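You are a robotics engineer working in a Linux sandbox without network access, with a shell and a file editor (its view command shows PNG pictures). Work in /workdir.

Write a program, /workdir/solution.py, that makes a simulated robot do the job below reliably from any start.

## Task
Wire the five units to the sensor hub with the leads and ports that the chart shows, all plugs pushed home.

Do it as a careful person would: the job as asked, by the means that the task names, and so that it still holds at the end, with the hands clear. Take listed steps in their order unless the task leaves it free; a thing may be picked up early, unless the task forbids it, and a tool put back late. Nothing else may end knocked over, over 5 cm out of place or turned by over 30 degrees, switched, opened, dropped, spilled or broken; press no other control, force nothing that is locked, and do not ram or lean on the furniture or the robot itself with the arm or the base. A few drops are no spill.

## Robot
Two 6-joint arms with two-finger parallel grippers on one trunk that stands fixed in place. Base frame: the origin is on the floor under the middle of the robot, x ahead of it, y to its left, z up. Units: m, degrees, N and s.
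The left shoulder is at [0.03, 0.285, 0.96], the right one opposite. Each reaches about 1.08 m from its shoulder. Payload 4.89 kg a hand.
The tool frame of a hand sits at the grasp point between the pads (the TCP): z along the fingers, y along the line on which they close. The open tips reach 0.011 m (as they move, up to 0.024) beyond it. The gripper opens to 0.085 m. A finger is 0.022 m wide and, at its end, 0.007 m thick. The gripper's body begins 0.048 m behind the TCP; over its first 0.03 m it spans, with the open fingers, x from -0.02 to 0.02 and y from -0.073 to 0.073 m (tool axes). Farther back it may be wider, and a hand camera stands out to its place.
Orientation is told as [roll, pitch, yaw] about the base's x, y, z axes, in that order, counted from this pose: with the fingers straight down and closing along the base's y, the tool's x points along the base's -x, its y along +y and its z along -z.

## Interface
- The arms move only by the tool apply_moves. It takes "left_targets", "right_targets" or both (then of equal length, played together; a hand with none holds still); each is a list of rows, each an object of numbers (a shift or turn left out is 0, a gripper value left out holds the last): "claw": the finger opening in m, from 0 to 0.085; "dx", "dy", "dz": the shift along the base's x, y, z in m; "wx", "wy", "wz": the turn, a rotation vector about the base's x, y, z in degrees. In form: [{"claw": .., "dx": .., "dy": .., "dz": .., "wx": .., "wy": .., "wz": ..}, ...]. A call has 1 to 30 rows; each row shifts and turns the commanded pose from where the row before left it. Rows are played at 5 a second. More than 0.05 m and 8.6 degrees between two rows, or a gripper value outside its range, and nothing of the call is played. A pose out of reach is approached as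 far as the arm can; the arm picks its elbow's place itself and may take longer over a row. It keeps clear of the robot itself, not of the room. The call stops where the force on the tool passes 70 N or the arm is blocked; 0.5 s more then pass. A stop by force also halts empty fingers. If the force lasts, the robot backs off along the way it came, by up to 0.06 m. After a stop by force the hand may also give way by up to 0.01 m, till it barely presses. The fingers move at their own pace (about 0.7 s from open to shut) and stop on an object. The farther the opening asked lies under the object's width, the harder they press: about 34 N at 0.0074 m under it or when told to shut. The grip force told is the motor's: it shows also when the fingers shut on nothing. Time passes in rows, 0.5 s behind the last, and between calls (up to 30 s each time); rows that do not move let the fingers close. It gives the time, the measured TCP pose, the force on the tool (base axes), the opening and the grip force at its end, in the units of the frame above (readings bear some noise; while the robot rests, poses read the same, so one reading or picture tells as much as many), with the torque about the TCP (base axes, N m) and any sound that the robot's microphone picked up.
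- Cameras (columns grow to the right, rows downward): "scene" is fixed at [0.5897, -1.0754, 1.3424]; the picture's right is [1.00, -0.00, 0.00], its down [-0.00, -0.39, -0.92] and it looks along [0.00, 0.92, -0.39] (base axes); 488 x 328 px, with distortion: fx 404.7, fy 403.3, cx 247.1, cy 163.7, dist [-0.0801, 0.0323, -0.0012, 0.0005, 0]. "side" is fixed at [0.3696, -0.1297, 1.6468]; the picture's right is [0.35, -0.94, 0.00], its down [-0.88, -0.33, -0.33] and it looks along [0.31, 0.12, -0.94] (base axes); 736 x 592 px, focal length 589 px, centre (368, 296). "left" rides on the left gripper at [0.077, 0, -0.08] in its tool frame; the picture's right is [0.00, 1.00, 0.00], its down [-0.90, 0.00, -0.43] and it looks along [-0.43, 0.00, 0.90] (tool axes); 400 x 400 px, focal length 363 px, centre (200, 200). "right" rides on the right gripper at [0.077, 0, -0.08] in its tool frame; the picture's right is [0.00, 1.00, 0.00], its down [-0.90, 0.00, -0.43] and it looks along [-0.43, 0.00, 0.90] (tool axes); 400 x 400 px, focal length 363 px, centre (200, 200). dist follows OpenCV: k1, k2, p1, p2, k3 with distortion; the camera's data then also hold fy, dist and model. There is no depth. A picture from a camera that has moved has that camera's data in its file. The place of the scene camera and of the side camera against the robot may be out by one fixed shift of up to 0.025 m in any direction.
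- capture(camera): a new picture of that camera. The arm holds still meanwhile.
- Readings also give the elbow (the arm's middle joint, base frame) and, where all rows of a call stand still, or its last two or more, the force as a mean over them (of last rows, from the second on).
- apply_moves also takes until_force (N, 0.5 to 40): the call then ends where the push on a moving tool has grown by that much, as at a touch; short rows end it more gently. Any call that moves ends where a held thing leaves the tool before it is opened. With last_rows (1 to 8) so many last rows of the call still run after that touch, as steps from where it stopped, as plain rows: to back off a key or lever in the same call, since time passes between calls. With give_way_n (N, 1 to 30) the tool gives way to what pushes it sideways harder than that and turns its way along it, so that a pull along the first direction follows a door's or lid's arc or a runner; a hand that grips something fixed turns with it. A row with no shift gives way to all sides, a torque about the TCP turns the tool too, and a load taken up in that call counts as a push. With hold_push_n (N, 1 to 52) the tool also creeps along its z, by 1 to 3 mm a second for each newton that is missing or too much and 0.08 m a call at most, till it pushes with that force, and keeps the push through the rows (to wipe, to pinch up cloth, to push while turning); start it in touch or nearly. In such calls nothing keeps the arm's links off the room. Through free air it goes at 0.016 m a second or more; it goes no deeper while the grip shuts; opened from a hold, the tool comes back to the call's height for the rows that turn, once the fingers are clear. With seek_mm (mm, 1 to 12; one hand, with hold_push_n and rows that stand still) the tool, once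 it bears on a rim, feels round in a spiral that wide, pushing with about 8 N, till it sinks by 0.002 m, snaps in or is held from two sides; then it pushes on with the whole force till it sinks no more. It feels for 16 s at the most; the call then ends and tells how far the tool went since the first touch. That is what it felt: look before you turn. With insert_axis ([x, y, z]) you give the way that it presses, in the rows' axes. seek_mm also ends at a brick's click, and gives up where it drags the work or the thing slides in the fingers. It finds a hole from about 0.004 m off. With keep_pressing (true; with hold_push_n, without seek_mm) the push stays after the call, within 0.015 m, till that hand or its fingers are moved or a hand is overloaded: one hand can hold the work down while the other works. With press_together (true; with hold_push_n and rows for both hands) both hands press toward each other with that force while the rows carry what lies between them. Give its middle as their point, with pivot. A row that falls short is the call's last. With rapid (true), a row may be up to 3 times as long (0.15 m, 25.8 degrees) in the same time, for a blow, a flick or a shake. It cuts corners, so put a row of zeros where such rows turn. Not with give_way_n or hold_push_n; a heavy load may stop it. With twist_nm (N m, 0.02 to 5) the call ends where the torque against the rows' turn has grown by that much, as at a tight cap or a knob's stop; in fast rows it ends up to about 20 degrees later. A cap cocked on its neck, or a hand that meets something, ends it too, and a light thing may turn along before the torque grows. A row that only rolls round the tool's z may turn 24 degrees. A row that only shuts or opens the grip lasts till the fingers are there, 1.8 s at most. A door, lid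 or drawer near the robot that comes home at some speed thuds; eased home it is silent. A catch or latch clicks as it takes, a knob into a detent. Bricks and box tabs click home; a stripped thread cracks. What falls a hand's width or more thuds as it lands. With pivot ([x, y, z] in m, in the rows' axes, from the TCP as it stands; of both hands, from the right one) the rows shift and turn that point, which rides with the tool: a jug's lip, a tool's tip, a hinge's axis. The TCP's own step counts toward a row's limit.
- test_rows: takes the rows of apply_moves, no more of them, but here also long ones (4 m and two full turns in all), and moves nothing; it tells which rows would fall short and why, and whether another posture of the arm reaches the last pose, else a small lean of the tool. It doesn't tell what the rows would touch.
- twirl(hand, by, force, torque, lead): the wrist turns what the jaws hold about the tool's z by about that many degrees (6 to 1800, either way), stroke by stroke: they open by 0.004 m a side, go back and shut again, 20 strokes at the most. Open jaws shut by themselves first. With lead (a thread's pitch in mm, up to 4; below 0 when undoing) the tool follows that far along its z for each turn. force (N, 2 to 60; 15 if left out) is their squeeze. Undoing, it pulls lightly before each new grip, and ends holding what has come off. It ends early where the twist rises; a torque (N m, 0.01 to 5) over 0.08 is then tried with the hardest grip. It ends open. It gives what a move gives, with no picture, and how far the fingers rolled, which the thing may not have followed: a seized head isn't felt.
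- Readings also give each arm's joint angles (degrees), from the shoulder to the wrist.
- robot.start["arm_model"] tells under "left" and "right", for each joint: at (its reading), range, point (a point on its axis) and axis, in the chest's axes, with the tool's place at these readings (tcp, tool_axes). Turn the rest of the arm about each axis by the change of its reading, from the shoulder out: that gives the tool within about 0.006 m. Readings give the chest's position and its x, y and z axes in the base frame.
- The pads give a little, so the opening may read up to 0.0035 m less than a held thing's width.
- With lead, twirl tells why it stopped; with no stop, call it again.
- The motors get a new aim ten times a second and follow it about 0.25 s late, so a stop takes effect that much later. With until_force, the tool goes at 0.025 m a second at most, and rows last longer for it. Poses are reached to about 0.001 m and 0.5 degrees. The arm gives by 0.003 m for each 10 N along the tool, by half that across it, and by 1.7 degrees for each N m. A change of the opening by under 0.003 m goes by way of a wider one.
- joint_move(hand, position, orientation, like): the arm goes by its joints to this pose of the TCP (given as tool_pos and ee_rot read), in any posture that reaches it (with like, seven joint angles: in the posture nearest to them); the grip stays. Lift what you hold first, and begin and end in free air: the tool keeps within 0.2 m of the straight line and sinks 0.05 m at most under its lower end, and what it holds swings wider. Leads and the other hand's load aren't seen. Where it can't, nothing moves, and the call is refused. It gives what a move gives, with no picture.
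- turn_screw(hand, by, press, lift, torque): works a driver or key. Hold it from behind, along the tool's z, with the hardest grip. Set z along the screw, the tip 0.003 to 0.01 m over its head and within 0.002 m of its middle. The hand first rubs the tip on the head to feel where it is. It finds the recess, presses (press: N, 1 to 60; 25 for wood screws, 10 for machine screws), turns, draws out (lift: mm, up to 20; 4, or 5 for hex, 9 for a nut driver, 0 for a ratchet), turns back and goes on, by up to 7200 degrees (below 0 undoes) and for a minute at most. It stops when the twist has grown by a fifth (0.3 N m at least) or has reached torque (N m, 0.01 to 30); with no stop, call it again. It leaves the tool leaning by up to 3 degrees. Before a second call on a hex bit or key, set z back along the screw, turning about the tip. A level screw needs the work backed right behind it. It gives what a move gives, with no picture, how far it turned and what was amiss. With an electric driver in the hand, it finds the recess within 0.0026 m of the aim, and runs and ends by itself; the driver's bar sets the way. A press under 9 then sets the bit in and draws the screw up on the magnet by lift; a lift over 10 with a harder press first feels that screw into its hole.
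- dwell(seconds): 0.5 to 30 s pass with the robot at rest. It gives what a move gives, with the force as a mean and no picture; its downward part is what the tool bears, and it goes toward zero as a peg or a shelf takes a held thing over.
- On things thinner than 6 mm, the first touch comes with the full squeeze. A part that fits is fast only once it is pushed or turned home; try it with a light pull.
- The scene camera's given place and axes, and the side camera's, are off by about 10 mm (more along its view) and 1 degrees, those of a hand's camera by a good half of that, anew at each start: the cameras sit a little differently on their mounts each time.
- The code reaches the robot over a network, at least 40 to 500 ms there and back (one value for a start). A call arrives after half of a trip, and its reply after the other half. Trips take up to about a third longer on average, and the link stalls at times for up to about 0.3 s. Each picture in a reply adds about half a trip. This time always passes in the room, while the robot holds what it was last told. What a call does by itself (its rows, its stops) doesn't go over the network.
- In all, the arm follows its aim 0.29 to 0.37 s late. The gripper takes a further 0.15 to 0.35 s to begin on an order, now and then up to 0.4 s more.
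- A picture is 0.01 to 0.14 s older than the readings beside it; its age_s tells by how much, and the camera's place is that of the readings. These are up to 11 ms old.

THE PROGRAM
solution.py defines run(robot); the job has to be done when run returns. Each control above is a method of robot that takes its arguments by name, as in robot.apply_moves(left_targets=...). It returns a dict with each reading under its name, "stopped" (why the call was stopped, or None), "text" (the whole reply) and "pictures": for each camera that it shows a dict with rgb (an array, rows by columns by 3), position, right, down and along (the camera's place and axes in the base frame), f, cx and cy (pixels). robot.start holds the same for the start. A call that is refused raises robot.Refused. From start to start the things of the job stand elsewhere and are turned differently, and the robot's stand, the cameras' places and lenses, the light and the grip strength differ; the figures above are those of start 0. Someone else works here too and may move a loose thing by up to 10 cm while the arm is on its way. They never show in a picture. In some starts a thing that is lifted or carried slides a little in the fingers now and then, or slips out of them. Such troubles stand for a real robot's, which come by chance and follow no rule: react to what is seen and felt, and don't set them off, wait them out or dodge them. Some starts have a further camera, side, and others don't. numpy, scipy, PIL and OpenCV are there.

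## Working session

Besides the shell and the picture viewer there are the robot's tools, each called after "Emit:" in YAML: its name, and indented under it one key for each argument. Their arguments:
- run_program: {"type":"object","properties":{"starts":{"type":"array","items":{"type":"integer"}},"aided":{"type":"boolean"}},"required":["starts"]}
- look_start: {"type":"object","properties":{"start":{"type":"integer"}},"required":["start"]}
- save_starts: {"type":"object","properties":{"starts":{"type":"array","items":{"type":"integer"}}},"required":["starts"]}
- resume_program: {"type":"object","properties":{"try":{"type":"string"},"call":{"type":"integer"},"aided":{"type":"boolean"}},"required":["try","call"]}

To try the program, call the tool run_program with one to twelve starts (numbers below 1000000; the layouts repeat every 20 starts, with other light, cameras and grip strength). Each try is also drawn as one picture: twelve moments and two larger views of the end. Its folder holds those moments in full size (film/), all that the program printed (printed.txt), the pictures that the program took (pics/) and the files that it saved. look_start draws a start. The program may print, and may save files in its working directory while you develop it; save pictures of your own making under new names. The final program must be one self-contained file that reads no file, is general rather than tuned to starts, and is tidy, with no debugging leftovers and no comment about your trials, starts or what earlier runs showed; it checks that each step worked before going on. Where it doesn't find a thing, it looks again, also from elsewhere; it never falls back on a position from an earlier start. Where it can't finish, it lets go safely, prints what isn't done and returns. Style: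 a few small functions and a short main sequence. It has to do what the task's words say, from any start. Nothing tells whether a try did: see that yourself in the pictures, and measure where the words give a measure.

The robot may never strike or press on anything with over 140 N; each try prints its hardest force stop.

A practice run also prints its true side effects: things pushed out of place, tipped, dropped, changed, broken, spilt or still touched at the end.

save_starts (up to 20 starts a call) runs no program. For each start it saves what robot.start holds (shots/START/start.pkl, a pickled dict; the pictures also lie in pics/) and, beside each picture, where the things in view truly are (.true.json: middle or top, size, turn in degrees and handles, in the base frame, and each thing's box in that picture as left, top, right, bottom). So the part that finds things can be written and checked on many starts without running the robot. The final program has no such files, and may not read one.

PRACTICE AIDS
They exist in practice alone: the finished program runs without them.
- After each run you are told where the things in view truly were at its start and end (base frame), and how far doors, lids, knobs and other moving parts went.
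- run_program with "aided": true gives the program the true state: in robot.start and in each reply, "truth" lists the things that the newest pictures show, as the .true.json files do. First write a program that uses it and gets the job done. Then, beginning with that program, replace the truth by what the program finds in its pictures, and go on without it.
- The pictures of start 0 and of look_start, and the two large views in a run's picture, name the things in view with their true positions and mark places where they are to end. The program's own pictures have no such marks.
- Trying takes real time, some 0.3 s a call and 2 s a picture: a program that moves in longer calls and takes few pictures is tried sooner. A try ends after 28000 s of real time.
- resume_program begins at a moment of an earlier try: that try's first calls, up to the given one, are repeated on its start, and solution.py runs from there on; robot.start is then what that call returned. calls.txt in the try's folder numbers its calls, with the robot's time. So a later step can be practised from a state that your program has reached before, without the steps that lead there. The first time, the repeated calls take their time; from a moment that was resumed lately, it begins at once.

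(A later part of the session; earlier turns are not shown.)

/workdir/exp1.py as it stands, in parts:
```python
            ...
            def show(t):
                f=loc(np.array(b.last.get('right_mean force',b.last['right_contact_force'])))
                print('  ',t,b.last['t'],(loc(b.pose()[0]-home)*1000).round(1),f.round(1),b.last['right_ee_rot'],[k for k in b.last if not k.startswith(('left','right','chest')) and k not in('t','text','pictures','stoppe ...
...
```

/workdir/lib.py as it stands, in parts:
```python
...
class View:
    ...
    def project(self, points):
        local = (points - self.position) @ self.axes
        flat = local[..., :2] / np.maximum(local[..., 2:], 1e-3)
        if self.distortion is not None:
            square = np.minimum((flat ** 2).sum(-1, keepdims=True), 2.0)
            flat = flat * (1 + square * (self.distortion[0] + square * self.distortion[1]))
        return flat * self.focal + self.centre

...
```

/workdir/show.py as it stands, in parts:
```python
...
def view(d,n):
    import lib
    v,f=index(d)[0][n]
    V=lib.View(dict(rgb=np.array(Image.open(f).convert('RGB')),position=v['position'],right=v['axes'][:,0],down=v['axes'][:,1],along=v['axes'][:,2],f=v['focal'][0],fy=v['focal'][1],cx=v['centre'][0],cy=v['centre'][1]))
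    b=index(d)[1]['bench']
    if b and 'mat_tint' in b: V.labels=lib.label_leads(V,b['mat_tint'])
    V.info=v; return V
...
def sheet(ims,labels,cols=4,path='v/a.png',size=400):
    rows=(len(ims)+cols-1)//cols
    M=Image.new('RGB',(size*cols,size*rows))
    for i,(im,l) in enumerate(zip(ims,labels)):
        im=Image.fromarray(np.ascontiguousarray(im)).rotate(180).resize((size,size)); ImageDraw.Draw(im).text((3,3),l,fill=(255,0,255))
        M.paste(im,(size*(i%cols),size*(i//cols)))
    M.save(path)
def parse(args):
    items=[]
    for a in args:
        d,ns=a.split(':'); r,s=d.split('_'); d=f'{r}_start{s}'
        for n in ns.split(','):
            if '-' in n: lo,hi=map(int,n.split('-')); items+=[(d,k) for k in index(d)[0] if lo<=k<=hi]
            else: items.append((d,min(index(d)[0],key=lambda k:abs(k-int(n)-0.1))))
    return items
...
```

View /workdir/v/a.png

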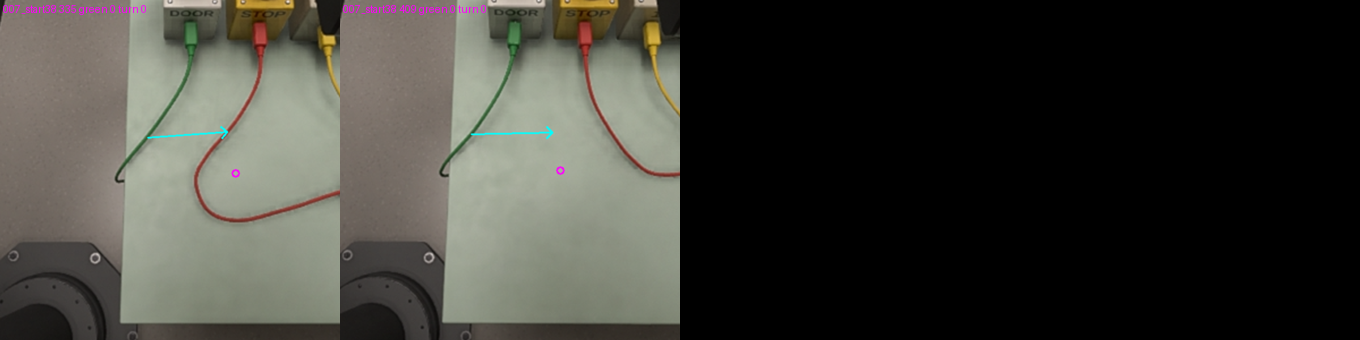

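Emit:
run_program:
  starts: [60,61,64,67,68,69,70,73,75,76,78,79]

```text
start 60: the program ran to its end; ended at 671 s after 329 calls; force stops 0; side effects: none; picture: runs/014_start60/film.png
truly, at the start (base frame, m): green lead middle [0.422, 0.099, 0.743]; green plug middle [0.498, 0.175, 0.747], turned -59.0 degrees; green plug middle [0.525, 0.128, 0.747], turned -59.0 degrees; red lead middle [0.529, 0.006, 0.744]; red plug middle [0.573, 0.113, 0.747], turned -31.0 degrees; red plug middle [0.598, 0.073, 0.748], turned -26.0 degrees; white lead middle [0.778, -0.264, 0.743]; white plug middle [0.797, -0.158, 0.747], turned -24.0 degrees; white plug middle [0.846, -0.18, 0.747], turned -24.0 degrees; blue lead middle [0.621, -0.13, 0.743]; blue plug middle [0.707, -0.066, 0.747], turned -68.0 degrees; blue plug middle [0.727, -0.116, 0.747], turned -68.0 degrees; yellow lead middle [0.605, -0.015, 0.744]; yellow plug middle [0.682, 0.058, 0.747], turned -60.0 degrees; yellow plug middle [0.709, 0.012, 0.747], turned -62.0 degrees; wiring chart middle [0.895, 0.218, 0.873], turned -46.0 degrees
truly, at the end (base frame, m): green lead middle [0.575, 0.129, 0.763]; green plug middle [0.576, 0.261, 0.78], turned -45.0 degrees; green plug middle [0.706, 0.131, 0.78], turned -45.0 degrees; red lead middle [0.628, 0.074, 0.76]; red plug middle [0.629, 0.207, 0.78], turned -41.0 degrees; red plug middle [0.756, 0.08, 0.78], turned -48.0 degrees; white lead middle [0.799, -0.086, 0.764]; white plug middle [0.782, 0.054, 0.779], turned -45.0 degrees; white plug middle [0.94, -0.103, 0.78], turned -45.0 degrees; blue lead middle [0.749, -0.032, 0.759]; blue plug middle [0.731, 0.105, 0.78], turned -45.0 degrees; blue plug middle [0.887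, -0.05, 0.779], turned -45.0 degrees; yellow lead middle [0.696, 0.018, 0.764]; yellow plug middle [0.68, 0.156, 0.78], turned -45.0 degrees; yellow plug middle [0.834, 0.003, 0.78], turned -45.0 degrees

start 61: the program ran to its end; ended at 635 s after 307 calls; force stops 0; side effects: none; picture: runs/014_start61/film.png
truly, at the start (base frame, m): green lead middle [0.43, 0.086, 0.744]; green plug middle [0.497, 0.177, 0.747], turned -45.0 degrees; green plug middle [0.522, 0.127, 0.747], turned -48.0 degrees; red lead middle [0.443, 0.013, 0.744]; red plug middle [0.526, 0.061, 0.748], turned -81.0 degrees; red plug middle [0.559, 0.023, 0.747], turned -73.0 degrees; white lead middle [0.738, -0.279, 0.743]; white plug middle [0.801, -0.192, 0.747], turned -50.0 degrees; white plug middle [0.836, -0.233, 0.747], turned -50.0 degrees; blue lead middle [0.752, -0.176, 0.743]; blue plug middle [0.813, -0.088, 0.747], turned -49.0 degrees; blue plug middle [0.848, -0.129, 0.747], turned -49.0 degrees; yellow lead middle [0.666, -0.132, 0.743]; yellow plug middle [0.672, -0.026, 0.747], turned -18.0 degrees; yellow plug middle [0.724, -0.043, 0.747], turned -18.0 degrees; wiring chart middle [0.865, 0.186, 0.873], turned -45.0 degrees
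truly, at the end (base frame, m): green lead middle [0.539, 0.095, 0.762]; green plug middle [0.54, 0.226, 0.78], turned -45.0 degrees; green plug middle [0.67, 0.095, 0.78], turned -45.0 degrees; red lead middle [0.588, 0.044, 0.761]; red plug middle [0.594, 0.172, 0.78], turned -44.0 degrees; red plug middle [0.72, 0.045, 0.78], turned -49.0 degrees; white lead middle [0.765, -0.122, 0.764]; white plug middle [0.747, 0.019, 0.78], turned -45.0 degrees; white plug middle [0.904, -0.139, 0.78], turned -45.0 degrees; blue lead middle [0.714, -0.068, 0.76]; blue plug middle [0.696, 0.07, 0.78], turned -45.0 degrees; blue plug middle [0.851, -0.086, 0.78], turned -45.0 degrees; yellow lead middle [0.659, -0.017, 0.764]; yellow plug middle [0.645, 0.121, 0.78], turned -45.0 degrees; yellow plug middle [0.798, -0.033, 0.78], turned -45.0 degrees

start 64: the program ran to its end; ended at 646 s after 290 calls; force stops 0; side effects: none; picture: runs/014_start64/film.png
truly, at the start (base frame, m): green lead middle [0.418, 0.073, 0.743]; green plug middle [0.492, 0.15, 0.747], turned -58.0 degrees; green plug middle [0.521, 0.104, 0.747], turned -58.0 degrees; red lead middle [0.521, -0.048, 0.744]; red plug middle [0.54, 0.058, 0.747], turned -24.0 degrees; red plug middle [0.584, 0.037, 0.747], turned -22.0 degrees; white lead middle [0.697, -0.31, 0.743]; white plug middle [0.715, -0.204, 0.747], turned -24.0 degrees; white plug middle [0.764, -0.226, 0.747], turned -24.0 degrees; blue lead middle [0.718, -0.16, 0.743]; blue plug middle [0.765, -0.083, 0.747], turned -24.0 degrees; blue plug middle [0.815, -0.105, 0.747], turned -24.0 degrees; yellow lead middle [0.573, -0.061, 0.744]; yellow plug middle [0.647, 0.016, 0.747], turned -59.0 degrees;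 yellow plug middle [0.675, -0.03, 0.747], turned -58.0 degrees; wiring chart middle [0.862, 0.185, 0.873], turned -42.0 degrees
truly, at the end (base frame, m): green lead middle [0.539, 0.094, 0.762]; green plug middle [0.54, 0.226, 0.78], turned -45.0 degrees; green plug middle [0.67, 0.095, 0.781], turned -45.0 degrees; red lead middle [0.592, 0.04, 0.759]; red plug middle [0.594, 0.171, 0.78], turned -41.0 degrees; red plug middle [0.72, 0.045, 0.78], turned -48.0 degrees; white lead middle [0.767, -0.121, 0.761]; white plug middle [0.747, 0.019, 0.78], turned -45.0 degrees; white plug middle [0.905, -0.139, 0.78], turned -45.0 degrees; blue lead middle [0.708, -0.061, 0.766]; blue plug middle [0.696, 0.07, 0.78], turned -45.0 degrees; blue plug middle [0.852, -0.086, 0.78], turned -45.0 degrees; yellow lead middle [0.66, -0.017, 0.765]; yellow plug middle [0.645, 0.121, 0.78], turned -45.0 degrees; yellow plug middle [0.798, -0.032, 0.78], turned -45.0 degrees

start 67: the program ran to its end; ended at 656 s after 333 calls; force stops 0; side effects: none; picture: runs/014_start67/film.png
truly, at the start (base frame, m): green lead middle [0.457, 0.162, 0.743]; green plug middle [0.529, 0.241, 0.747], turned -57.0 degrees; green plug middle [0.559, 0.196, 0.747], turned -57.0 degrees; red lead middle [0.546, 0.009, 0.744]; red plug middle [0.563, 0.12, 0.747], turned -22.0 degrees; red plug middle [0.607, 0.089, 0.747], turned -18.0 degrees; white lead middle [0.802, -0.271, 0.743]; white plug middle [0.827, -0.167, 0.747], turned -28.0 degrees; white plug middle [0.875, -0.192, 0.747], turned -28.0 degrees; blue lead middle [0.688, -0.093, 0.743]; blue plug middle [0.76, -0.014, 0.747], turned -57.0 degrees; blue plug middle [0.789, -0.059, 0.747],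 turned -57.0 degrees; yellow lead middle [0.63, -0.006, 0.744]; yellow plug middle [0.705, 0.07, 0.747], turned -57.0 degrees; yellow plug middle [0.733, 0.024, 0.747], turned -61.0 degrees; wiring chart middle [0.905, 0.225, 0.873], turned -45.0 degrees
truly, at the end (base frame, m): green lead middle [0.575, 0.13, 0.761]; green plug middle [0.576, 0.261, 0.78], turned -45.0 degrees; green plug middle [0.706, 0.131, 0.78], turned -45.0 degrees; red lead middle [0.628, 0.076, 0.761]; red plug middle [0.629, 0.208, 0.78], turned -45.0 degrees; red plug middle [0.757, 0.08, 0.78], turned -45.0 degrees; white lead middle [0.8, -0.086, 0.765]; white plug middle [0.782, 0.054, 0.781], turned -45.0 degrees; white plug middle [0.94, -0.103, 0.78], turned -45.0 degrees; blue lead middle [0.748, -0.032, 0.764]; blue plug middle [0.731, 0.105, 0.78], turned -45.0 degrees; blue plug middle [0.887, -0.05, 0.78], turned -45.0 degrees; yellow lead middle [0.696, 0.017, 0.76]; yellow plug middle [0.681, 0.155, 0.78], turned -41.0 degrees; yellow plug middle [0.833, 0.003, 0.78], turned -48.0 degrees

start 68: the program ran to its end; ended at 588 s after 272 calls; force stops 0; side effects: none; picture: runs/014_start68/film.png
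truly, at the start (base frame, m): green lead middle [0.459, -0.151, 0.743]; green plug middle [0.519, -0.062, 0.747], turned -48.0 degrees; green plug middle [0.555, -0.102, 0.747], turned -48.0 degrees; red lead middle [0.571, -0.076, 0.743]; red plug middle [0.605, 0.026, 0.747], turned -33.0 degrees; red plug middle [0.65, -0.003, 0.747], turned -33.0 degrees; white lead middle [0.714, -0.404, 0.743]; white plug middle [0.769, -0.312, 0.747], turned -46.0 degrees; white plug middle [0.807, -0.35, 0.747], turned -45.0 degrees; blue lead middle [0.672, -0.319, 0.743]; blue plug middle [0.717, -0.222, 0.747], turned -39.0 degrees; blue plug middle [0.758, -0.256, 0.747], turned -39.0 degrees; yellow lead middle [0.594, -0.158, 0.743]; yellow plug middle [0.688, -0.101, 0.747], turned -83.0 degrees; yellow plug middle [0.695, -0.155, 0.747], turned -83.0 degrees; wiring chart middle [0.9, 0.079, 0.873], turned -45.0 degrees
truly, at the end (base frame, m): green lead middle [0.575, -0.012, 0.761]; green plug middle [0.576, 0.119, 0.78], turned -45.0 degrees; green plug middle [0.706, -0.011, 0.78], turned -45.0 degrees; red lead middle [0.626, -0.063, 0.762]; red plug middle [0.629, 0.066, 0.78], turned -45.0 degrees; red plug middle [0.757, -0.062, 0.78], turned -45.0 degrees; white lead middle [0.801, -0.227, 0.761]; white plug middle [0.782, -0.087, 0.78], turned -45.0 degrees; white plug middle [0.94, -0.245, 0.78], turned -45.0 degrees; blue lead middle [0.748, -0.175, 0.766]; blue plug middle [0.731, -0.036, 0.781], turned -45.0 degrees; blue plug middle [0.887, -0.192, 0.78], turned -45.0 degrees; yellow lead middle [0.698, -0.126, 0.766]; yellow plug middle [0.68, 0.015, 0.78], turned -45.0 degrees; yellow plug middle [0.834, -0.139, 0.78], turned -45.0 degrees

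start 69: the program ran to its end; ended at 710 s after 343 calls; force stops 0; side effects: none; picture: runs/014_start69/film.png
truly, at the start (base frame, m): green lead middle [0.466, 0.031, 0.743]; green plug middle [0.476, 0.138, 0.747], turned -20.0 degrees; green plug middle [0.527, 0.119, 0.747], turned -20.0 degrees; red lead middle [0.565, -0.012, 0.743]; red plug middle [0.604, 0.088, 0.747], turned -36.0 degrees; red plug middle [0.648, 0.057, 0.747], turned -36.0 degrees; white lead middle [0.763, -0.172, 0.744]; white plug middle [0.855, -0.113, 0.747], turned -71.0 degrees; white plug middle [0.86, -0.15, 0.747], turned -58.0 degrees; blue lead middle [0.736, -0.107, 0.744]; blue plug middle [0.773, -0.001, 0.747], turned -33.0 degrees; blue plug middle [0.819, -0.044, 0.747], turned -36.0 degrees; yellow lead middle [0.621, -0.081, 0.743]; yellow plug middle [0.691, 0.001, 0.747], turned -55.0 degrees; yellow plug middle [0.721, -0.043, 0.747], turned -53.0 degrees; wiring chart middle [0.9, 0.221, 0.873], turned -45.0 degrees
truly, at the end (base frame, m): green lead middle [0.575, 0.13, 0.76]; green plug middle [0.576, 0.261, 0.78], turned -45.0 degrees; green plug middle [0.706, 0.131, 0.78], turned -45.0 degrees; red lead middle [0.626, 0.077, 0.763]; red plug middle [0.629, 0.208, 0.78], turned -45.0 degrees; red plug middle [0.757, 0.08, 0.78], turned -45.0 degrees; white lead middle [0.802, -0.087, 0.767]; white plug middle [0.782, 0.054, 0.781], turned -45.0 degrees; white plug middle [0.94, -0.103, 0.78], turned -45.0 degrees; blue lead middle [0.75, -0.033, 0.76]; blue plug middle [0.731, 0.105, 0.78], turned -45.0 degrees; blue plug middle [0.887, -0.05, 0.78], turned -45.0 degrees; yellow lead middle [0.696, 0.018, 0.764];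 yellow plug middle [0.68, 0.156, 0.78], turned -45.0 degrees; yellow plug middle [0.834, 0.003, 0.78], turned -46.0 degrees

start 70: the program ran to its end; ended at 574 s after 272 calls; force stops 0; side effects: none; picture: runs/014_start70/film.png
truly, at the start (base frame, m): green lead middle [0.458, 0.04, 0.744]; green plug middle [0.497, 0.147, 0.747], turned -30.0 degrees; green plug middle [0.532, 0.107, 0.748], turned -30.0 degrees; red lead middle [0.536, 0.03, 0.744]; red plug middle [0.612, 0.103, 0.747], turned -61.0 degrees; red plug middle [0.636, 0.066, 0.747], turned -56.0 degrees; white lead middle [0.744, -0.29, 0.743]; white plug middle [0.745, -0.183, 0.747], turned -16.0 degrees; white plug middle [0.798, -0.198, 0.747], turned -15.0 degrees; blue lead middle [0.769, -0.143, 0.743]; blue plug middle [0.811, -0.045, 0.747], turned -38.0 degrees; blue plug middle [0.854, -0.078, 0.747], turned -38.0 degrees; yellow lead middle [0.701, -0.08, 0.743]; yellow plug middle [0.717, 0.026, 0.747], turned -24.0 degrees; yellow plug middle [0.767, 0.004, 0.747], turned -24.0 degrees
truly, at the end (base frame, m): green lead middle [0.575, 0.13, 0.761]; green plug middle [0.576, 0.261, 0.78], turned -45.0 degrees; green plug middle [0.706, 0.131, 0.78], turned -45.0 degrees; red lead middle [0.626, 0.078, 0.76]; red plug middle [0.629, 0.208, 0.78], turned -45.0 degrees; red plug middle [0.757, 0.08, 0.78], turned -45.0 degrees; white lead middle [0.801, -0.086, 0.76]; white plug middle [0.782, 0.054, 0.78], turned -45.0 degrees; white plug middle [0.94, -0.103, 0.78], turned -45.0 degrees; blue lead middle [0.748, -0.034, 0.765]; blue plug middle [0.731, 0.105, 0.78], turned -45.0 degrees; blue plug middle [0.887, -0.05, 0.78], turned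 -45.0 degrees; yellow lead middle [0.695, 0.018, 0.764]; yellow plug middle [0.68, 0.156, 0.78], turned -45.0 degrees; yellow plug middle [0.834, 0.003, 0.78], turned -45.0 degrees

start 73: the program ran to its end; ended at 637 s after 322 calls; force stops 0; side effects: none; picture: runs/014_start73/film.png
truly, at the start (base frame, m): green lead middle [0.5, 0.035, 0.746]; green plug middle [0.489, 0.141, 0.747], turned -9.0 degrees; green plug middle [0.547, 0.134, 0.748], turned -14.0 degrees; red lead middle [0.514, 0.051, 0.76]; red plug middle [0.594, 0.114, 0.747], turned -98.0 degrees; red plug middle [0.619, 0.068, 0.748], turned 8.0 degrees; white lead middle [0.846, -0.222, 0.743]; white plug middle [0.859, -0.115, 0.747], turned -22.0 degrees; white plug middle [0.909, -0.135, 0.747], turned -22.0 degrees; blue lead middle [0.724, -0.187, 0.743]; blue plug middle [0.732, -0.081, 0.747], turned -19.0 degrees; blue plug middle [0.783, -0.099, 0.747], turned -19.0 degrees; yellow lead middle [0.686, -0.072, 0.743]; yellow plug middle [0.72, 0.029, 0.747], turned -34.0 degrees; yellow plug middle [0.765, -0.001, 0.747], turned -34.0 degrees
truly, at the end (base frame, m): green lead middle [0.575, 0.131, 0.76]; green plug middle [0.576, 0.261, 0.78], turned -45.0 degrees; green plug middle [0.706, 0.131, 0.78], turned -45.0 degrees; red lead middle [0.628, 0.076, 0.763]; red plug middle [0.629, 0.208, 0.78], turned -52.0 degrees; red plug middle [0.757, 0.08, 0.78], turned -45.0 degrees; white lead middle [0.8, -0.086, 0.764]; white plug middle [0.782, 0.054, 0.78], turned -45.0 degrees; white plug middle [0.94, -0.103, 0.78], turned -45.0 degrees; blue lead middle [0.748, -0.033, 0.764]; blue plug middle [0.731, 0.105, 0.78], turned -45.0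 degrees; blue plug middle [0.887, -0.05, 0.78], turned -45.0 degrees; yellow lead middle [0.697, 0.019, 0.759]; yellow plug middle [0.68, 0.156, 0.78], turned -45.0 degrees; yellow plug middle [0.834, 0.003, 0.78], turned -45.0 degrees

start 75: the program ran to its end; ended at 599 s after 306 calls; force stops 0; side effects: none; picture: runs/014_start75/film.png
truly, at the start (base frame, m): green lead middle [0.327, 0.061, 0.743]; green plug middle [0.415, 0.121, 0.747], turned -70.0 degrees; green plug middle [0.434, 0.071, 0.747], turned -70.0 degrees; red lead middle [0.387, -0.042, 0.743]; red plug middle [0.471, 0.025, 0.747], turned -66.0 degrees; red plug middle [0.493, -0.024, 0.747], turned -66.0 degrees; white lead middle [0.573, -0.311, 0.743]; white plug middle [0.672, -0.268, 0.747], turned -81.0 degrees; white plug middle [0.68, -0.322, 0.747], turned -81.0 degrees; blue lead middle [0.633, -0.202, 0.743]; blue plug middle [0.675, -0.103, 0.747], turned -38.0 degrees; blue plug middle [0.718, -0.136, 0.747], turned -38.0 degrees; yellow lead middle [0.482, -0.136, 0.743]; yellow plug middle [0.569, -0.073, 0.747], turned -69.0 degrees; yellow plug middle [0.588, -0.124, 0.747], turned -69.0 degrees; wiring chart middle [0.794, 0.115, 0.873], turned -45.0 degrees
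truly, at the end (base frame, m): green lead middle [0.469, 0.024, 0.76]; green plug middle [0.47, 0.155, 0.78], turned -44.0 degrees; green plug middle [0.6, 0.025, 0.78], turned -45.0 degrees; red lead middle [0.52, -0.028, 0.761]; red plug middle [0.523, 0.102, 0.78], turned -45.0 degrees; red plug middle [0.651, -0.026, 0.78], turned -45.0 degrees; white lead middle [0.695, -0.192, 0.76]; white plug middle [0.676, -0.052, 0.78], turned -44.0 degrees; white plug middle [0.834, -0.209, 0.78], turned -46.0 degrees; blue lead middle [0.642, -0.139, 0.765]; blue plug middle [0.625, -0.001, 0.78], turned -45.0 degrees; blue plug middle [0.781, -0.156, 0.78], turned -45.0 degrees; yellow lead middle [0.589, -0.088, 0.762]; yellow plug middle [0.574, 0.05, 0.78], turned -45.0 degrees; yellow plug middle [0.727, -0.103, 0.779], turned -46.0 degrees

start 76: the program ran to its end; ended at 611 s after 302 calls; force stops 0; side effects: none; picture: runs/014_start76/film.png
truly, at the start (base frame, m): green lead middle [0.368, 0.006, 0.743]; green plug middle [0.417, 0.101, 0.747], turned -42.0 degrees; green plug middle [0.457, 0.065, 0.747], turned -42.0 degrees; red lead middle [0.485, -0.005, 0.743]; red plug middle [0.526, 0.095, 0.747], turned -37.0 degrees; red plug middle [0.569, 0.063, 0.747], turned -37.0 degrees; white lead middle [0.724, -0.258, 0.743]; white plug middle [0.796, -0.178, 0.747], turned -56.0 degrees; white plug middle [0.826, -0.223, 0.747], turned -56.0 degrees; blue lead middle [0.643, -0.169, 0.743]; blue plug middle [0.71, -0.085, 0.747], turned -53.0 degrees; blue plug middle [0.742, -0.128, 0.747], turned -53.0 degrees; yellow lead middle [0.534, -0.138, 0.743]; yellow plug middle [0.569, -0.037, 0.747], turned -34.0 degrees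; yellow plug middle [0.614, -0.068, 0.747], turned -34.0 degrees; wiring chart middle [0.84, 0.148, 0.873], turned -46.0 degrees
truly, at the end (base frame, m): green lead middle [0.505, 0.059, 0.761]; green plug middle [0.505, 0.19, 0.78], turned -44.0 degrees; green plug middle [0.635, 0.06, 0.78], turned -45.0 degrees; red lead middle [0.556, 0.007, 0.761]; red plug middle [0.558, 0.137, 0.78], turned -45.0 degrees; red plug middle [0.686, 0.009, 0.78], turned -45.0 degrees; white lead middle [0.729, -0.157, 0.764]; white plug middle [0.711, -0.016, 0.781], turned -45.0 degrees; white plug middle [0.869, -0.174, 0.78], turned -45.0 degrees; blue lead middle [0.677, -0.103, 0.764]; blue plug middle [0.661, 0.035, 0.78], turned -45.0 degrees; blue plug middle [0.816, -0.121, 0.78], turned -45.0 degrees; yellow lead middle [0.624, -0.052, 0.764]; yellow plug middle [0.61, 0.085, 0.78], turned -44.0 degrees; yellow plug middle [0.763, -0.068, 0.78], turned -45.0 degrees

start 78: the program ran to its end; ended at 622 s after 289 calls; force stops 0; side effects: none; picture: runs/014_start78/film.png
truly, at the start (base frame, m): green lead middle [0.454, -0.193, 0.743]; green plug middle [0.49, -0.093, 0.747], turned -37.0 degrees; green plug middle [0.555, -0.139, 0.747], turned -51.0 degrees; red lead middle [0.553, -0.136, 0.744]; red plug middle [0.574, -0.031, 0.747], turned -26.0 degrees; red plug middle [0.619, -0.053, 0.747], turned -23.0 degrees; white lead middle [0.738, -0.417, 0.743]; white plug middle [0.759, -0.312, 0.747], turned -25.0 degrees; white plug middle [0.807, -0.335, 0.747], turned -25.0 degrees; blue lead middle [0.634, -0.255, 0.743]; blue plug middle [0.724, -0.199, 0.747], turned -72.0 degrees; blue plug middle [0.743, -0.25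, 0.747], turned -73.0 degrees; yellow lead middle [0.577, -0.212, 0.744]; yellow plug middle [0.657, -0.134, 0.747], turned -55.0 degrees; yellow plug middle [0.67, -0.176, 0.747], turned -52.0 degrees; wiring chart middle [0.865, 0.044, 0.873], turned -45.0 degrees
truly, at the end (base frame, m): green lead middle [0.54, -0.047, 0.76]; green plug middle [0.54, 0.084, 0.78], turned -45.0 degrees; green plug middle [0.67, -0.046, 0.78], turned -45.0 degrees; red lead middle [0.591, -0.099, 0.76]; red plug middle [0.593, 0.031, 0.78], turned -45.0 degrees; red plug middle [0.721, -0.097, 0.78], turned -45.0 degrees; white lead middle [0.765, -0.263, 0.765]; white plug middle [0.747, -0.122, 0.78], turned -45.0 degrees; white plug middle [0.904, -0.28, 0.78], turned -46.0 degrees; blue lead middle [0.713, -0.21, 0.764]; blue plug middle [0.696, -0.071, 0.78], turned -45.0 degrees; blue plug middle [0.851, -0.227, 0.78], turned -45.0 degrees; yellow lead middle [0.66, -0.158, 0.763]; yellow plug middle [0.645, -0.021, 0.78], turned -45.0 degrees; yellow plug middle [0.798, -0.174, 0.78], turned -45.0 degrees

start 79: the program ran to its end; ended at 632 s after 303 calls; force stops 0; side effects: none; picture: runs/014_start79/film.png
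truly, at the start (base frame, m): green lead middle [0.431, 0.105, 0.743]; green plug middle [0.468, 0.206, 0.747], turned -34.0 degrees; green plug middle [0.512, 0.176, 0.747], turned -34.0 degrees; red lead middle [0.494, 0.003, 0.743]; red plug middle [0.571, 0.078, 0.747], turned -60.0 degrees; red plug middle [0.598, 0.031, 0.747], turned -60.0 degrees; white lead middle [0.78, -0.278, 0.743]; white plug middle [0.799, -0.172, 0.747], turned -25.0 degrees; white plug middle [0.848, -0.195, 0.747], turned -25.0 degrees; blue lead middle [0.731, -0.16, 0.743]; blue plug middle [0.74, -0.054, 0.747], turned -19.0 degrees; blue plug middle [0.791, -0.072, 0.747], turned -19.0 degrees; yellow lead middle [0.654, -0.108, 0.743]; yellow plug middle [0.643, -0.002, 0.747], turned -9.0 degrees; yellow plug middle [0.696, -0.01, 0.747], turned -9.0 degrees; wiring chart middle [0.865, 0.186, 0.873], turned -45.0 degrees
truly, at the end (base frame, m): green lead middle [0.54, 0.095, 0.76]; green plug middle [0.54, 0.226, 0.78], turned -45.0 degrees; green plug middle [0.67, 0.096, 0.78], turned -45.0 degrees; red lead middle [0.591, 0.043, 0.76]; red plug middle [0.593, 0.173, 0.78], turned -45.0 degrees; red plug middle [0.721, 0.045, 0.78], turned -45.0 degrees; white lead middle [0.765, -0.121, 0.764]; white plug middle [0.747, 0.019, 0.78], turned -45.0 degrees; white plug middle [0.905, -0.139, 0.78], turned -45.0 degrees; blue lead middle [0.713, -0.069, 0.764]; blue plug middle [0.696, 0.07, 0.78], turned -45.0 degrees; blue plug middle [0.852, -0.086, 0.78], turned -45.0 degrees; yellow lead middle [0.66, -0.017, 0.763]; yellow plug middle [0.645, 0.121, 0.78], turned -45.0 degrees; yellow plug middle [0.798, -0.033, 0.78], turned -45.0 degrees
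```

```bash
cd /workdir && cp -r src src_014; python3 summ.py 014; cat runs/014_start*/printed.txt
```

```text
014_start60 | BLUE: P@41 t C4@59 h s1 C8@75 h | YELLOW: crowded crowded | RED: C1@107 h s1 C5@123 h | GREEN: P@141 t C0@159 h s1 C3@175 h | YELLOW: P@193 t P@209 t crowded C7@229 h s1 crowded C2@245+45 F1 s1 | WHITE: P@256 t C9@274 h s1 C6@290 h | YELLOW: s1 C2@306 h | INSPECT@318 ok END 670.8 n=10
014_start61 | BLUE: P@41 t crowded C8@62 h s1 C4@78 h | RED: C1@98 h s1 C5@114 h | GREEN: P@134 t P@150 t C0@168 h s1 C3@184 h | YELLOW: P@202 t C2@220 h s1 C7@236 h | WHITE: P@250 t C9@268 h s1 C6@284 h | INSPECT@296 ok END 635.1 n=10
014_start64 | WHITE: C9@43 h s1 crowded C6@59+5 h | RED: C1@80 h s1 C5@96 h | GREEN: P@114 t C0@132 h s1 C3@148 h | YELLOW: P@166 t P@182 t crowded C7@202 h s1 crowded C2@218+15 h | BLUE: P@233 t C8@251 h s1 C4@267 h | INSPECT@279 ok END 645.8 n=10
014_start67 | YELLOW: SHORTc42[-40.7, 2.7, 23.4] C2@43 h s1 SHORTc58[-33.7, 10.3, 20.4] C7@59 h | GREEN: P@77 t C0@95 h s1 C3@111 h SHORTc121[-5.2, -0.0, -0.1] | RED: s1 haul_in@135 P@135 t P@151 t C5@169 h s1 C1@185 h | BLUE: P@203 t C4@221 F1 P@228 t C4@246 h s1 C8@262 h | WHITE: SHORTc275[10.3, 6.5, -18.4] P@276 t C9@294 h s1 C6@310 h | INSPECT@322 ok END 656.1 n=10
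014_start68 | GREEN: crowded C3@45 h s1 C0@61 h | WHITE: C9@81 h s1 C6@97 h | RED: P@115 t C1@133 h s1 C5@149 h | YELLOW: P@167 t C2@185 h s1 C7@201 h | BLUE: P@215 t C8@233 h s1 C4@249 h | INSPECT@261 ok END 588.2 n=10
014_start69 | GREEN: P@41 t C0@59 h s1 C3@75 F1 s1 P@80 t s1 C3@98 h | YELLOW: P@116 t crowded C7@136 h s1 C2@152 h | WHITE: SHORTc171[-91.9, 35.9, 70.9] C9@172 h s1 SHORTc187[-136.3, 23.2, 83.0] C6@188 SHORTc189[-58.7, -1.7, 258.3] SHORTc191[-2.9, 0.6, -61.7] F1 s1 | BLUE: SHORTc200[-78.3, -2.3, 45.2] C8@201 h s1 SHORTc216[-26.7, -11.8, 14.5] C4@217 h | WHITE: s1 NOGRASP s1 P@241 SHORTc242[-72.6, 45.4, 64.9] t SHORTc244[-5.8, 4.9, 230.8] F2 SHORTc246[-1.6, 0.9, -62.0] s1 NOGRASP s1 P@254 SHORTc255[-38.4, 41.5, 46.3] t s1 SHORTc271[-66.1, -47.0, 39.3] C6@272 h | RED: P@286 t C1@304 h s1 C5@320 h | INSPECT@332 ok END 709.5 n=10
014_start70 | WHITE: crowded C9@45 h s1 C6@61 h | RED: C1@81 h s1 C5@97 h SHORTc107[-6.2, 0.2, -0.7] SHORTc109[5.1, 0.4, 0.8] | GREEN: P@115 t C0@133 h s1 C3@149 h | YELLOW: P@167 t C7@185 h s1 C2@201 h | BLUE: P@215 t C8@233 h s1 C4@249 h | INSPECT@261 ok END 574.3 n=10
014_start73 SHORTc2[-3.7, -6.2, -8.7] | YELLOW: P@41 t C7@59 h s1 C2@75 h | GREEN: C0@95 h SEEK F3 BADHOLD F2 C0@118 h SEEK s1 C3@136 h | RED: P@154 t GONE F2 P@162 t crowded crowded C1@182+40 h s1 C5@199 h | BLUE: P@217 t C8@235 h s1 C4@251 h | WHITE: P@265 t C9@283 h s1 C6@299 h | INSPECT@311 ok END 636.7 n=10
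014_start75 | WHITE: C9@43 h s1 C6@59 h | GREEN: P@77 t C0@95 h s1 NOGRASP s1 P@113 t s1 C3@131 h | YELLOW: P@149 t C2@167 h s1 C7@183 h | RED: P@201 t C1@219 h s1 C5@235 h | BLUE: P@249 t C8@267 h s1 C4@283 h | INSPECT@295 ok END 598.5 n=10
014_start76 | GREEN: P@41 t C0@59 h s1 C3@75 h | RED: P@93 t C1@111 h s1 C5@127 h | YELLOW: P@145 t C2@163 h s1 C7@179 h | BLUE: P@197 t C4@215 h s1 C8@231 h | WHITE: P@245 t C9@263 h s1 C6@279 h | INSPECT@291 ok END 610.8 n=10
014_start78 | GREEN: C0@43 h SHORTc53[-5.7, 1.1, -1.2] s1 C3@59 h | RED: P@77 t C1@95 h SHORTc105[-6.3, -0.3, -0.5] SHORTc107[5.7, -0.1, -0.5] s1 C5@111 h | YELLOW: P@129 t crowded C2@150 h s1 C7@166 h | BLUE: P@184 t C8@202 h SHORTc212[-6.7, 0.2, -1.0] SHORTc214[7.8, 1.1, 0.5] s1 C4@218 h | WHITE: P@232 t C9@250 h s1 C6@266 h SHORTc276[-5.6, 0.9, -1.8] SHORTc278[5.6, 0.5, 1.1] | INSPECT@278 ok END 621.4 n=10
014_start79 | GREEN: P@41 t C0@59 h s1 crowded C3@75+5 h | RED: P@94 t C1@112 h s1 C5@128 h | YELLOW: P@146 t C2@164 h s1 C7@180 h | BLUE: P@198 t C8@216 h s1 C4@232 h | WHITE: P@246 t C9@264 h s1 C6@280 h | INSPECT@292 ok END 632.3 n=10
```

View /workdir/runs/014_start73/film.png

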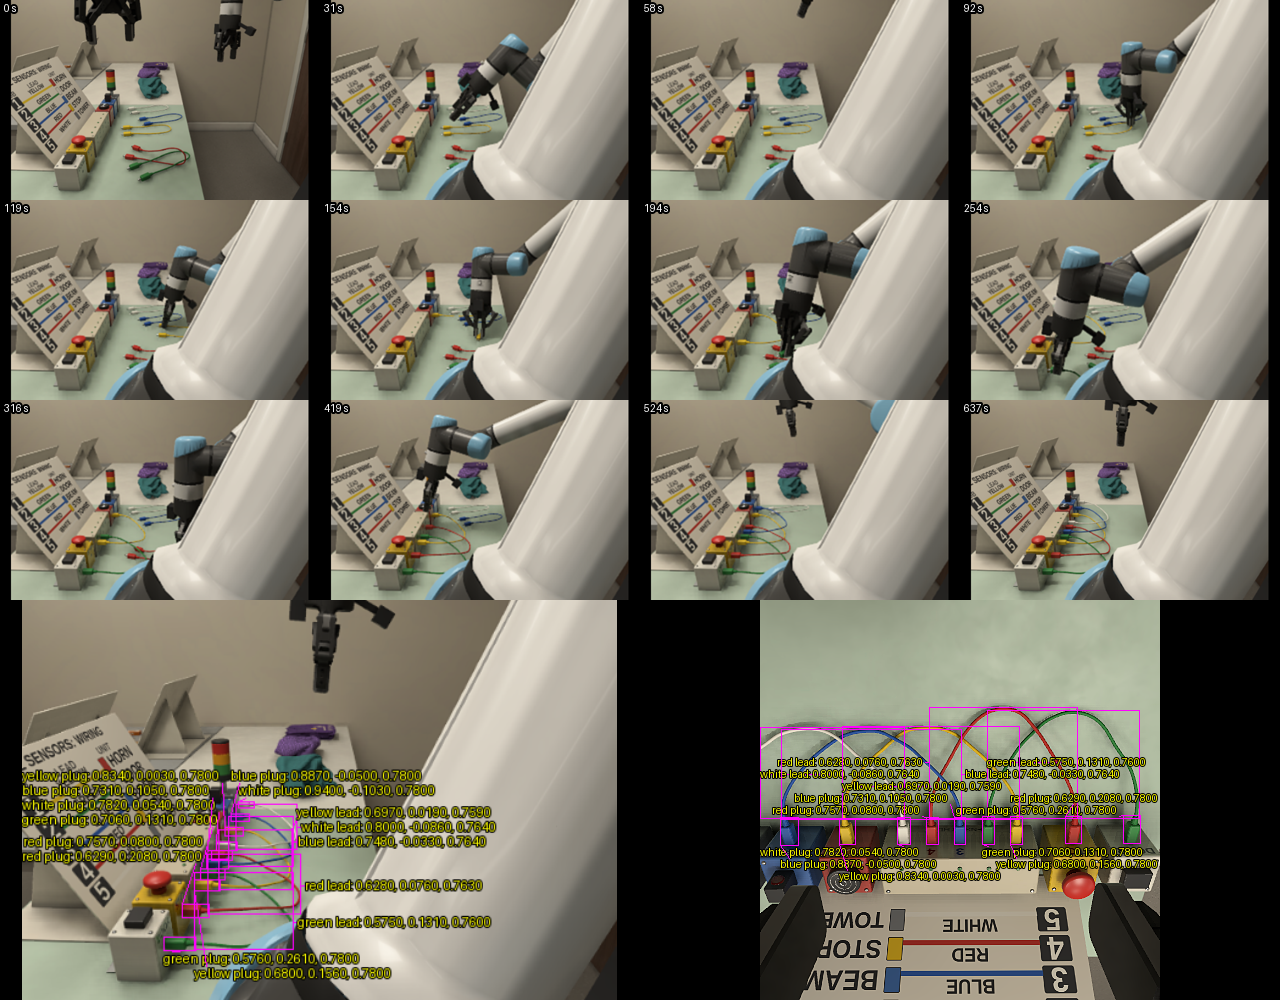

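```bash
cd /workdir && grep -n -B3 -A3 "c171\|c187\|c189\|c191\|c200 \|c244\|c246" runs/014_start69/log.txt | cut -c1-260 | head -90; echo; grep -n "c42 \|c58 \|c275" runs/014_start67/log.txt | cut -c1-250; grep -n "seating" runs/014_start73/log.txt | cut -c1-200
```

```text
240-  lying V170 ([-0.0987, -0.2741, 0.007, 346.3333, 0.0] 0.6771)
241-  search B white = (V170 [[-0.1025, -0.2725, 0.007, -11.6667, 0.0], [-0.0805, -0.2423, 0.007, 334.6667, 0.0]])
242-  overlap B V170 white = (True 541)
243:  mv c171 to [-0.0357, -0.2863, 0.2524] err [-91.9  35.9  70.9] att [-3.7 -8.5 -0.4] F [-0.1  0.4 -0.6] op 0.0224  
244-  lying V172 ([-0.1026, -0.273, 0.007, -14.0, 0.0] 0.8304)
245-  run_up V172 white [-0.1026, -0.273, 0.007, -14.0, 0.0] = 0
246-  within_grasp B white [-0.1025, -0.2725, 0.007, -11.6667, 0.0] = ([-0.1026, -0.273, 0.007, -14.0, 0.0] 0)
--
271-  lying V186 ([-0.0125, -0.2995, 0.007, 0.0, 0.0] 0.5671)
272-  search B white = (V186 [[-0.0589, -0.2395, 0.007, 341.6667, 0.0]])
273-  overlap B V186 white = (True 452)
274:  mv c187 to [0.0059, -0.261, 0.2524] err [-136.3   23.2   83. ] att [-4.2 -8.8 -0.3] F [-0.6 -0.5 -0.8] op 0.0228  
275-  lying V188 ([-0.0598, -0.2392, 0.007, -18.3333, 0.0] 0.8485)
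276-  run_up V188 white [-0.0598, -0.2392, 0.007, -18.3333, 0.0] = 0
277-  within_grasp B white [-0.0589, -0.2395, 0.007, 341.6667, 0.0] = ([-0.0598, -0.2392, 0.007, -18.3333, 0.0] 0)
278-  [398s c188] connect B white [-0.0598, -0.2392, 0.007, -18.3333, 0.0] 0 6
279-    [398s c188] take_plug B white [-0.0598, -0.2392, 0.007, -18.3333, 0.0] 0
280:      mv c189 to [-0.0694, -0.236, 0.077] err [-58.7  -1.7 258.3] att [-4.3 -8.5 -0.4] F [-0.4 -0.4 -0.6] op 0.0228  
281-      grip c190 0.023 -> 0.0228 0.0 F [-0.4 -0.5  0.1]  
282:      mv c191 to [-0.1278, -0.2374, 0.4048] err [ -2.9   0.6 -61.7] att [-4.3 -8.3 -0.5] F [-0.3 -0.  -0.2] op 0.0228  
283-    = None
284-  = False
285-  lying V193 ([0.0015, -0.298, 0.007, 0.0, 0.0] 0.7636)
--
299-  lying V199 ([-0.0689, -0.1113, 0.007, 212.3333, 0.0] 0.5633)
300-  search B blue = (V199 [[-0.0514, -0.1711, 0.007, 23.0, 0.0], [-0.0614, -0.1071, 0.007, 23.0, 0.0]])
301-  overlap B V199 blue = (True 528)
302:  mv c200 to [0.0114, -0.1444, 0.2524] err [-78.3  -2.3  45.2] att [12.8 -7.6 -0.3] F [-0.1  0.3  0.7] op 0.0234  
303-  lying V201 ([-0.0509, -0.1709, 0.007, 23.0, 0.0] 0.9192)
304-  run_up V201 blue [-0.0509, -0.1709, 0.007, 23.0, 0.0] = 0
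305-  within_grasp B blue [-0.0514, -0.1711, 0.007, 23.0, 0.0] = ([-0.0509, -0.1709, 0.007, 23.0, 0.0] 0)
--
373-  [498s c241] drag B V241 white [[-0.0125, -0.299, 0.007, -2.3333, 0.0]] [-0.18, -0.269, 0.007] 82.33
374-    mv c242 to [-0.0556, -0.3033, 0.2524] err [-72.6  45.4  64.9] att [-11.1  -7.9  -0.1] F [-0.4 -0.1 -0.3] op 0.0236  
375-    [502s c243] take_cable B white [-0.1148, -0.2708, 0.003, 151.0151] -28.98
376:      mv c244 to [-0.1148, -0.2708, 0.0735] err [ -5.8   4.9 230.8] att [-12.7  -7.   -0.2] F [ 0.1 -0.4  0.8] op 0.0196  
377-    = False
378-    grip c245 0.023 -> 0.0236 0.2 F [-0.8  1.  -0.2]  
379:    mv c246 to [-0.1206, -0.2661, 0.3744] err [ -1.6   0.9 -62. ] att [-12.7  -6.8  -0.2] F [ 0.6 -0.1  0.3] op 0.0236  
380-  = None
381-  lying V248 ([0.0015, -0.3, 0.007, 0.0, 0.0] 0.7298)
382-  lying V248 ([-0.0125, -0.2995, 0.007, -2.3333, 0.0] 0.5724)

22:  mv c42 to [0.0098, -0.0203, 0.2524] err [-40.7   2.7  23.4] att [-9.2 -6.6 -0.1] F [-0.2 -0.4  1.3] op 0.0229  
52:  mv c58 to [-0.0049, -0.0828, 0.2524] err [-33.7  10.3  20.4] att [-16.8  -6.5   0.1] F [-0.3  0.7 -0.8] op 0.0234  
420:  mv c275 to [-0.1681, -0.3057, 0.3578] err [ 10.3   6.5 -18.4] att [-0.2 -8.1 -0.3] F [ 0.4 -0.6 -0.3] op 0.0852  
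487:  seating V313 [-0.0128, 0.072, 0.04, 0.0, 0.0] = (0.0004 0.8654)
488:  seating V315 [-0.013, -0.145, 0.04, 0.0, 0.0] = (0.0002 0.882)
489:  seating V317 [-0.0129, 0.2199, 0.0401, 0.0, 0.0] = (-0.0002 0.8629)
490:  seating V319 [-0.013, 0.036, 0.04, 0.0, 0.0] = (-1.735e-18 0.8573)
491:  seating V321 [-0.0129, -0.22, 0.0398, 0.0, 0.0] = (0.0004 0.8226)
492:  seating V319 [-0.0131, -0.0, 0.04, 0.0, 0.0] = (1.735e-18 0.8605)
493:  seating V313 [-0.0128, 0.145, 0.0399, 0.0, 0.0] = (0.0002 0.8974)
494:  seating V319 [-0.0131, -0.036, 0.04, 0.0, 0.0] = (0 0.8822)
495:  seating V321 [-0.0129, -0.2953, 0.0396, 0.0, 0.0] = (0 0.755)
496:  seating V315 [-0.0131, -0.072, 0.04, 0.0, 0.0] = (0.0004 0.7117)
```

```bash
cd /workdir && python3 show.py 014_73:312-322 && echo ok; sed -n 165,195p runs/014_start69/calls.txt | cut -c1-220
```

```text
ok
165 356.5 s apply_moves
166 356.8 s capture
167 360.4 s apply_moves
168 360.7 s capture
169 362.8 s apply_moves
170 363.1 s capture
171 367.1 s apply_moves
172 367.4 s capture
173 370.6 s apply_moves
174 370.9 s capture
175 374.7 s apply_moves
176 376.3 s apply_moves
177 378.6 s apply_moves
178 380.7 s apply_moves
179 383.2 s apply_moves
180 383.5 s capture
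181 385.9 s apply_moves
182 388.3 s apply_moves
183 390.0 s apply_moves
184 392.2 s apply_moves
185 395.1 s apply_moves
186 395.4 s capture
187 398.3 s apply_moves
188 398.6 s capture
189 399.9 s apply_moves
190 401.2 s apply_moves
191 402.3 s apply_moves
192 404.1 s apply_moves
193 404.4 s capture
194 409.4 s apply_moves
195 409.6 s capture
```

View /workdir/v/a.png

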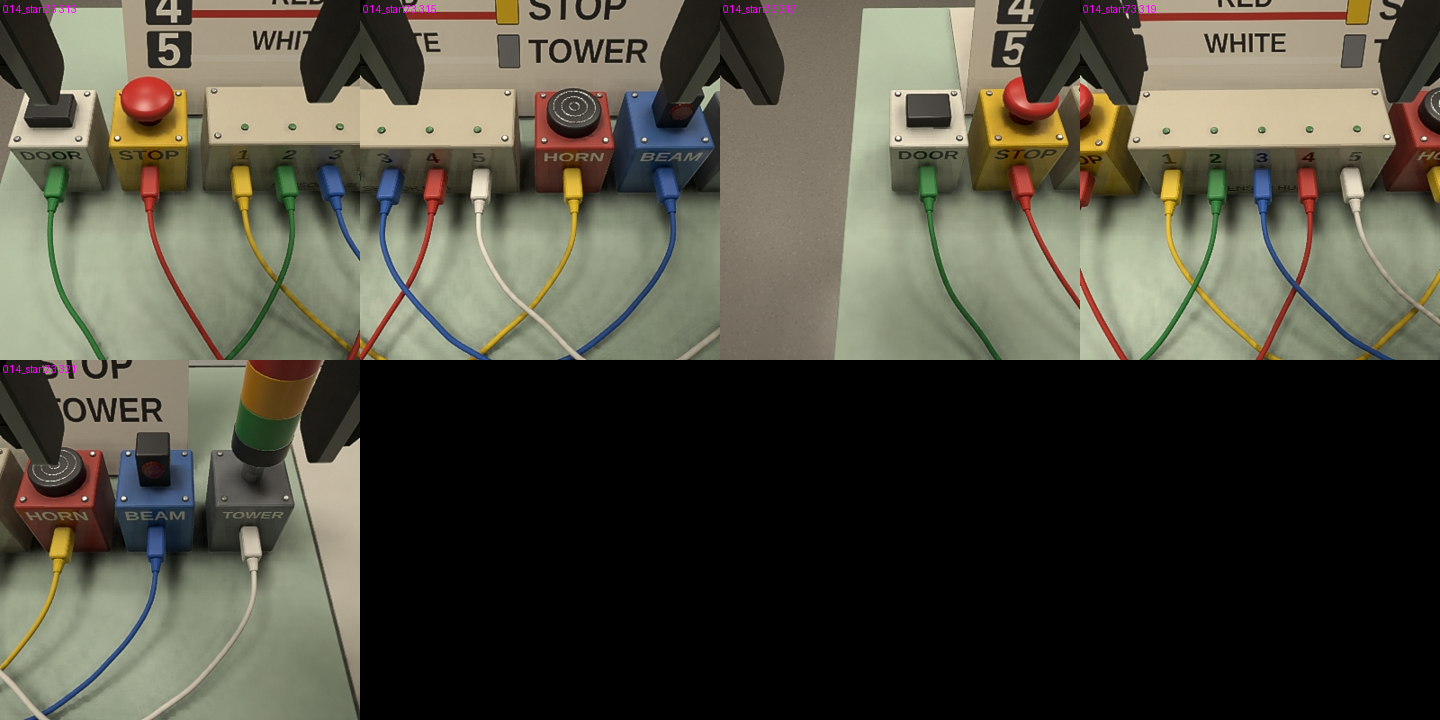

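```bash
cd /workdir && cat show.py | head -50; python3 - <<'E'
import show,lib,numpy as np,cv2
from lib import *
ims=[];L=[]
for spec in ['014_75:33','014_75:35','014_69:33','014_69:188']:
    (d,n),=show.parse([spec]); v=show.view(d,n)
    im=cv2.resize(v.rgb,(800,800),interpolation=cv2.INTER_CUBIC); px=lambda p:tuple(int(x) for x in v.project(np.array(p))*2)
    for z in (0.1,0.15,0.2,0.25):
        cv2.circle(im,px([0.03,-0.295,z]),4,(255,0,255),-1); cv2.putText(im,str(z),px([0.03,-0.295,z]),0,0.6,(0,255,255),2)
    ims.append(im);L.append(f'{d} {n}')
show.sheet(ims,L,cols=4,size=380)
E
```

```text
import sys,glob,numpy as np,cv2,pickle,functools
from PIL import Image, ImageDraw
@functools.lru_cache(None)
def index(d):
    P=pickle.load(open(f'runs/{d}/log.pkl','rb')); F=sorted(glob.glob(f'runs/{d}/pics/*_right.png'),key=lambda f:int(f.split('/')[-1].split('_')[0]))[1:]
    F=F if len(F)==len(P['views']) else sorted(glob.glob(f'runs/{d}/pics/*_right.png'),key=lambda f:int(f.split('/')[-1].split('_')[0]))[-len(P['views']):]
    assert len(F)==len(P['views']),(len(F),len(P['views']))
    return {v['n']:(v,f) for v,f in zip(P['views'],F)},P
def view(d,n):
    import lib
    v,f=index(d)[0][n]
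    V=lib.View(dict(rgb=np.array(Image.open(f).convert('RGB')),position=v['position'],right=v['axes'][:,0],down=v['axes'][:,1],along=v['axes'][:,2],f=v['focal'][0],fy=v['focal'][1],cx=v['centre'][0],cy=v['centre'][1]))
    b=index(d)[1]['bench']
    if b and 'mat_tint' in b: V.labels=lib.label_leads(V,b['mat_tint'])
    V.info=v; return V
def bench(d):
    import lib
    b=lib.Bench.__new__(lib.Bench); b.__dict__.update(pickle.loads(pickle.dumps(index(d)[1]['bench']))); return b
def sheet(ims,labels,cols=4,path='v/a.png',size=400):
    rows=(len(ims)+cols-1)//cols
    M=Image.new('RGB',(size*cols,size*rows))
    for i,(im,l) in enumerate(zip(ims,labels)):
        im=Image.fromarray(np.ascontiguousarray(im)).rotate(180).resize((size,size)); ImageDraw.Draw(im).text((3,3),l,fill=(255,0,255))
        M.paste(im,(size*(i%cols),size*(i//cols)))
    M.save(path)
def parse(args):
    items=[]
    for a in args:
        d,ns=a.split(':'); r,s=d.split('_'); d=f'{r}_start{s}'
        for n in ns.split(','):
            if '-' in n: lo,hi=map(int,n.split('-')); items+=[(d,k) for k in index(d)[0] if lo<=k<=hi]
            else: items.append((d,min(index(d)[0],key=lambda k:abs(k-int(n)-0.1))))
    return items
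if __name__=='__main__':
    items=parse(sys.argv[1:])
    sheet([np.array(Image.open(index(d)[0][n][1]).convert('RGB')) for d,n in items],[f'{d} {n}' for d,n in items],cols=4 if len(items)<=12 else 5,size=360 if len(items)<=12 else 300)
```

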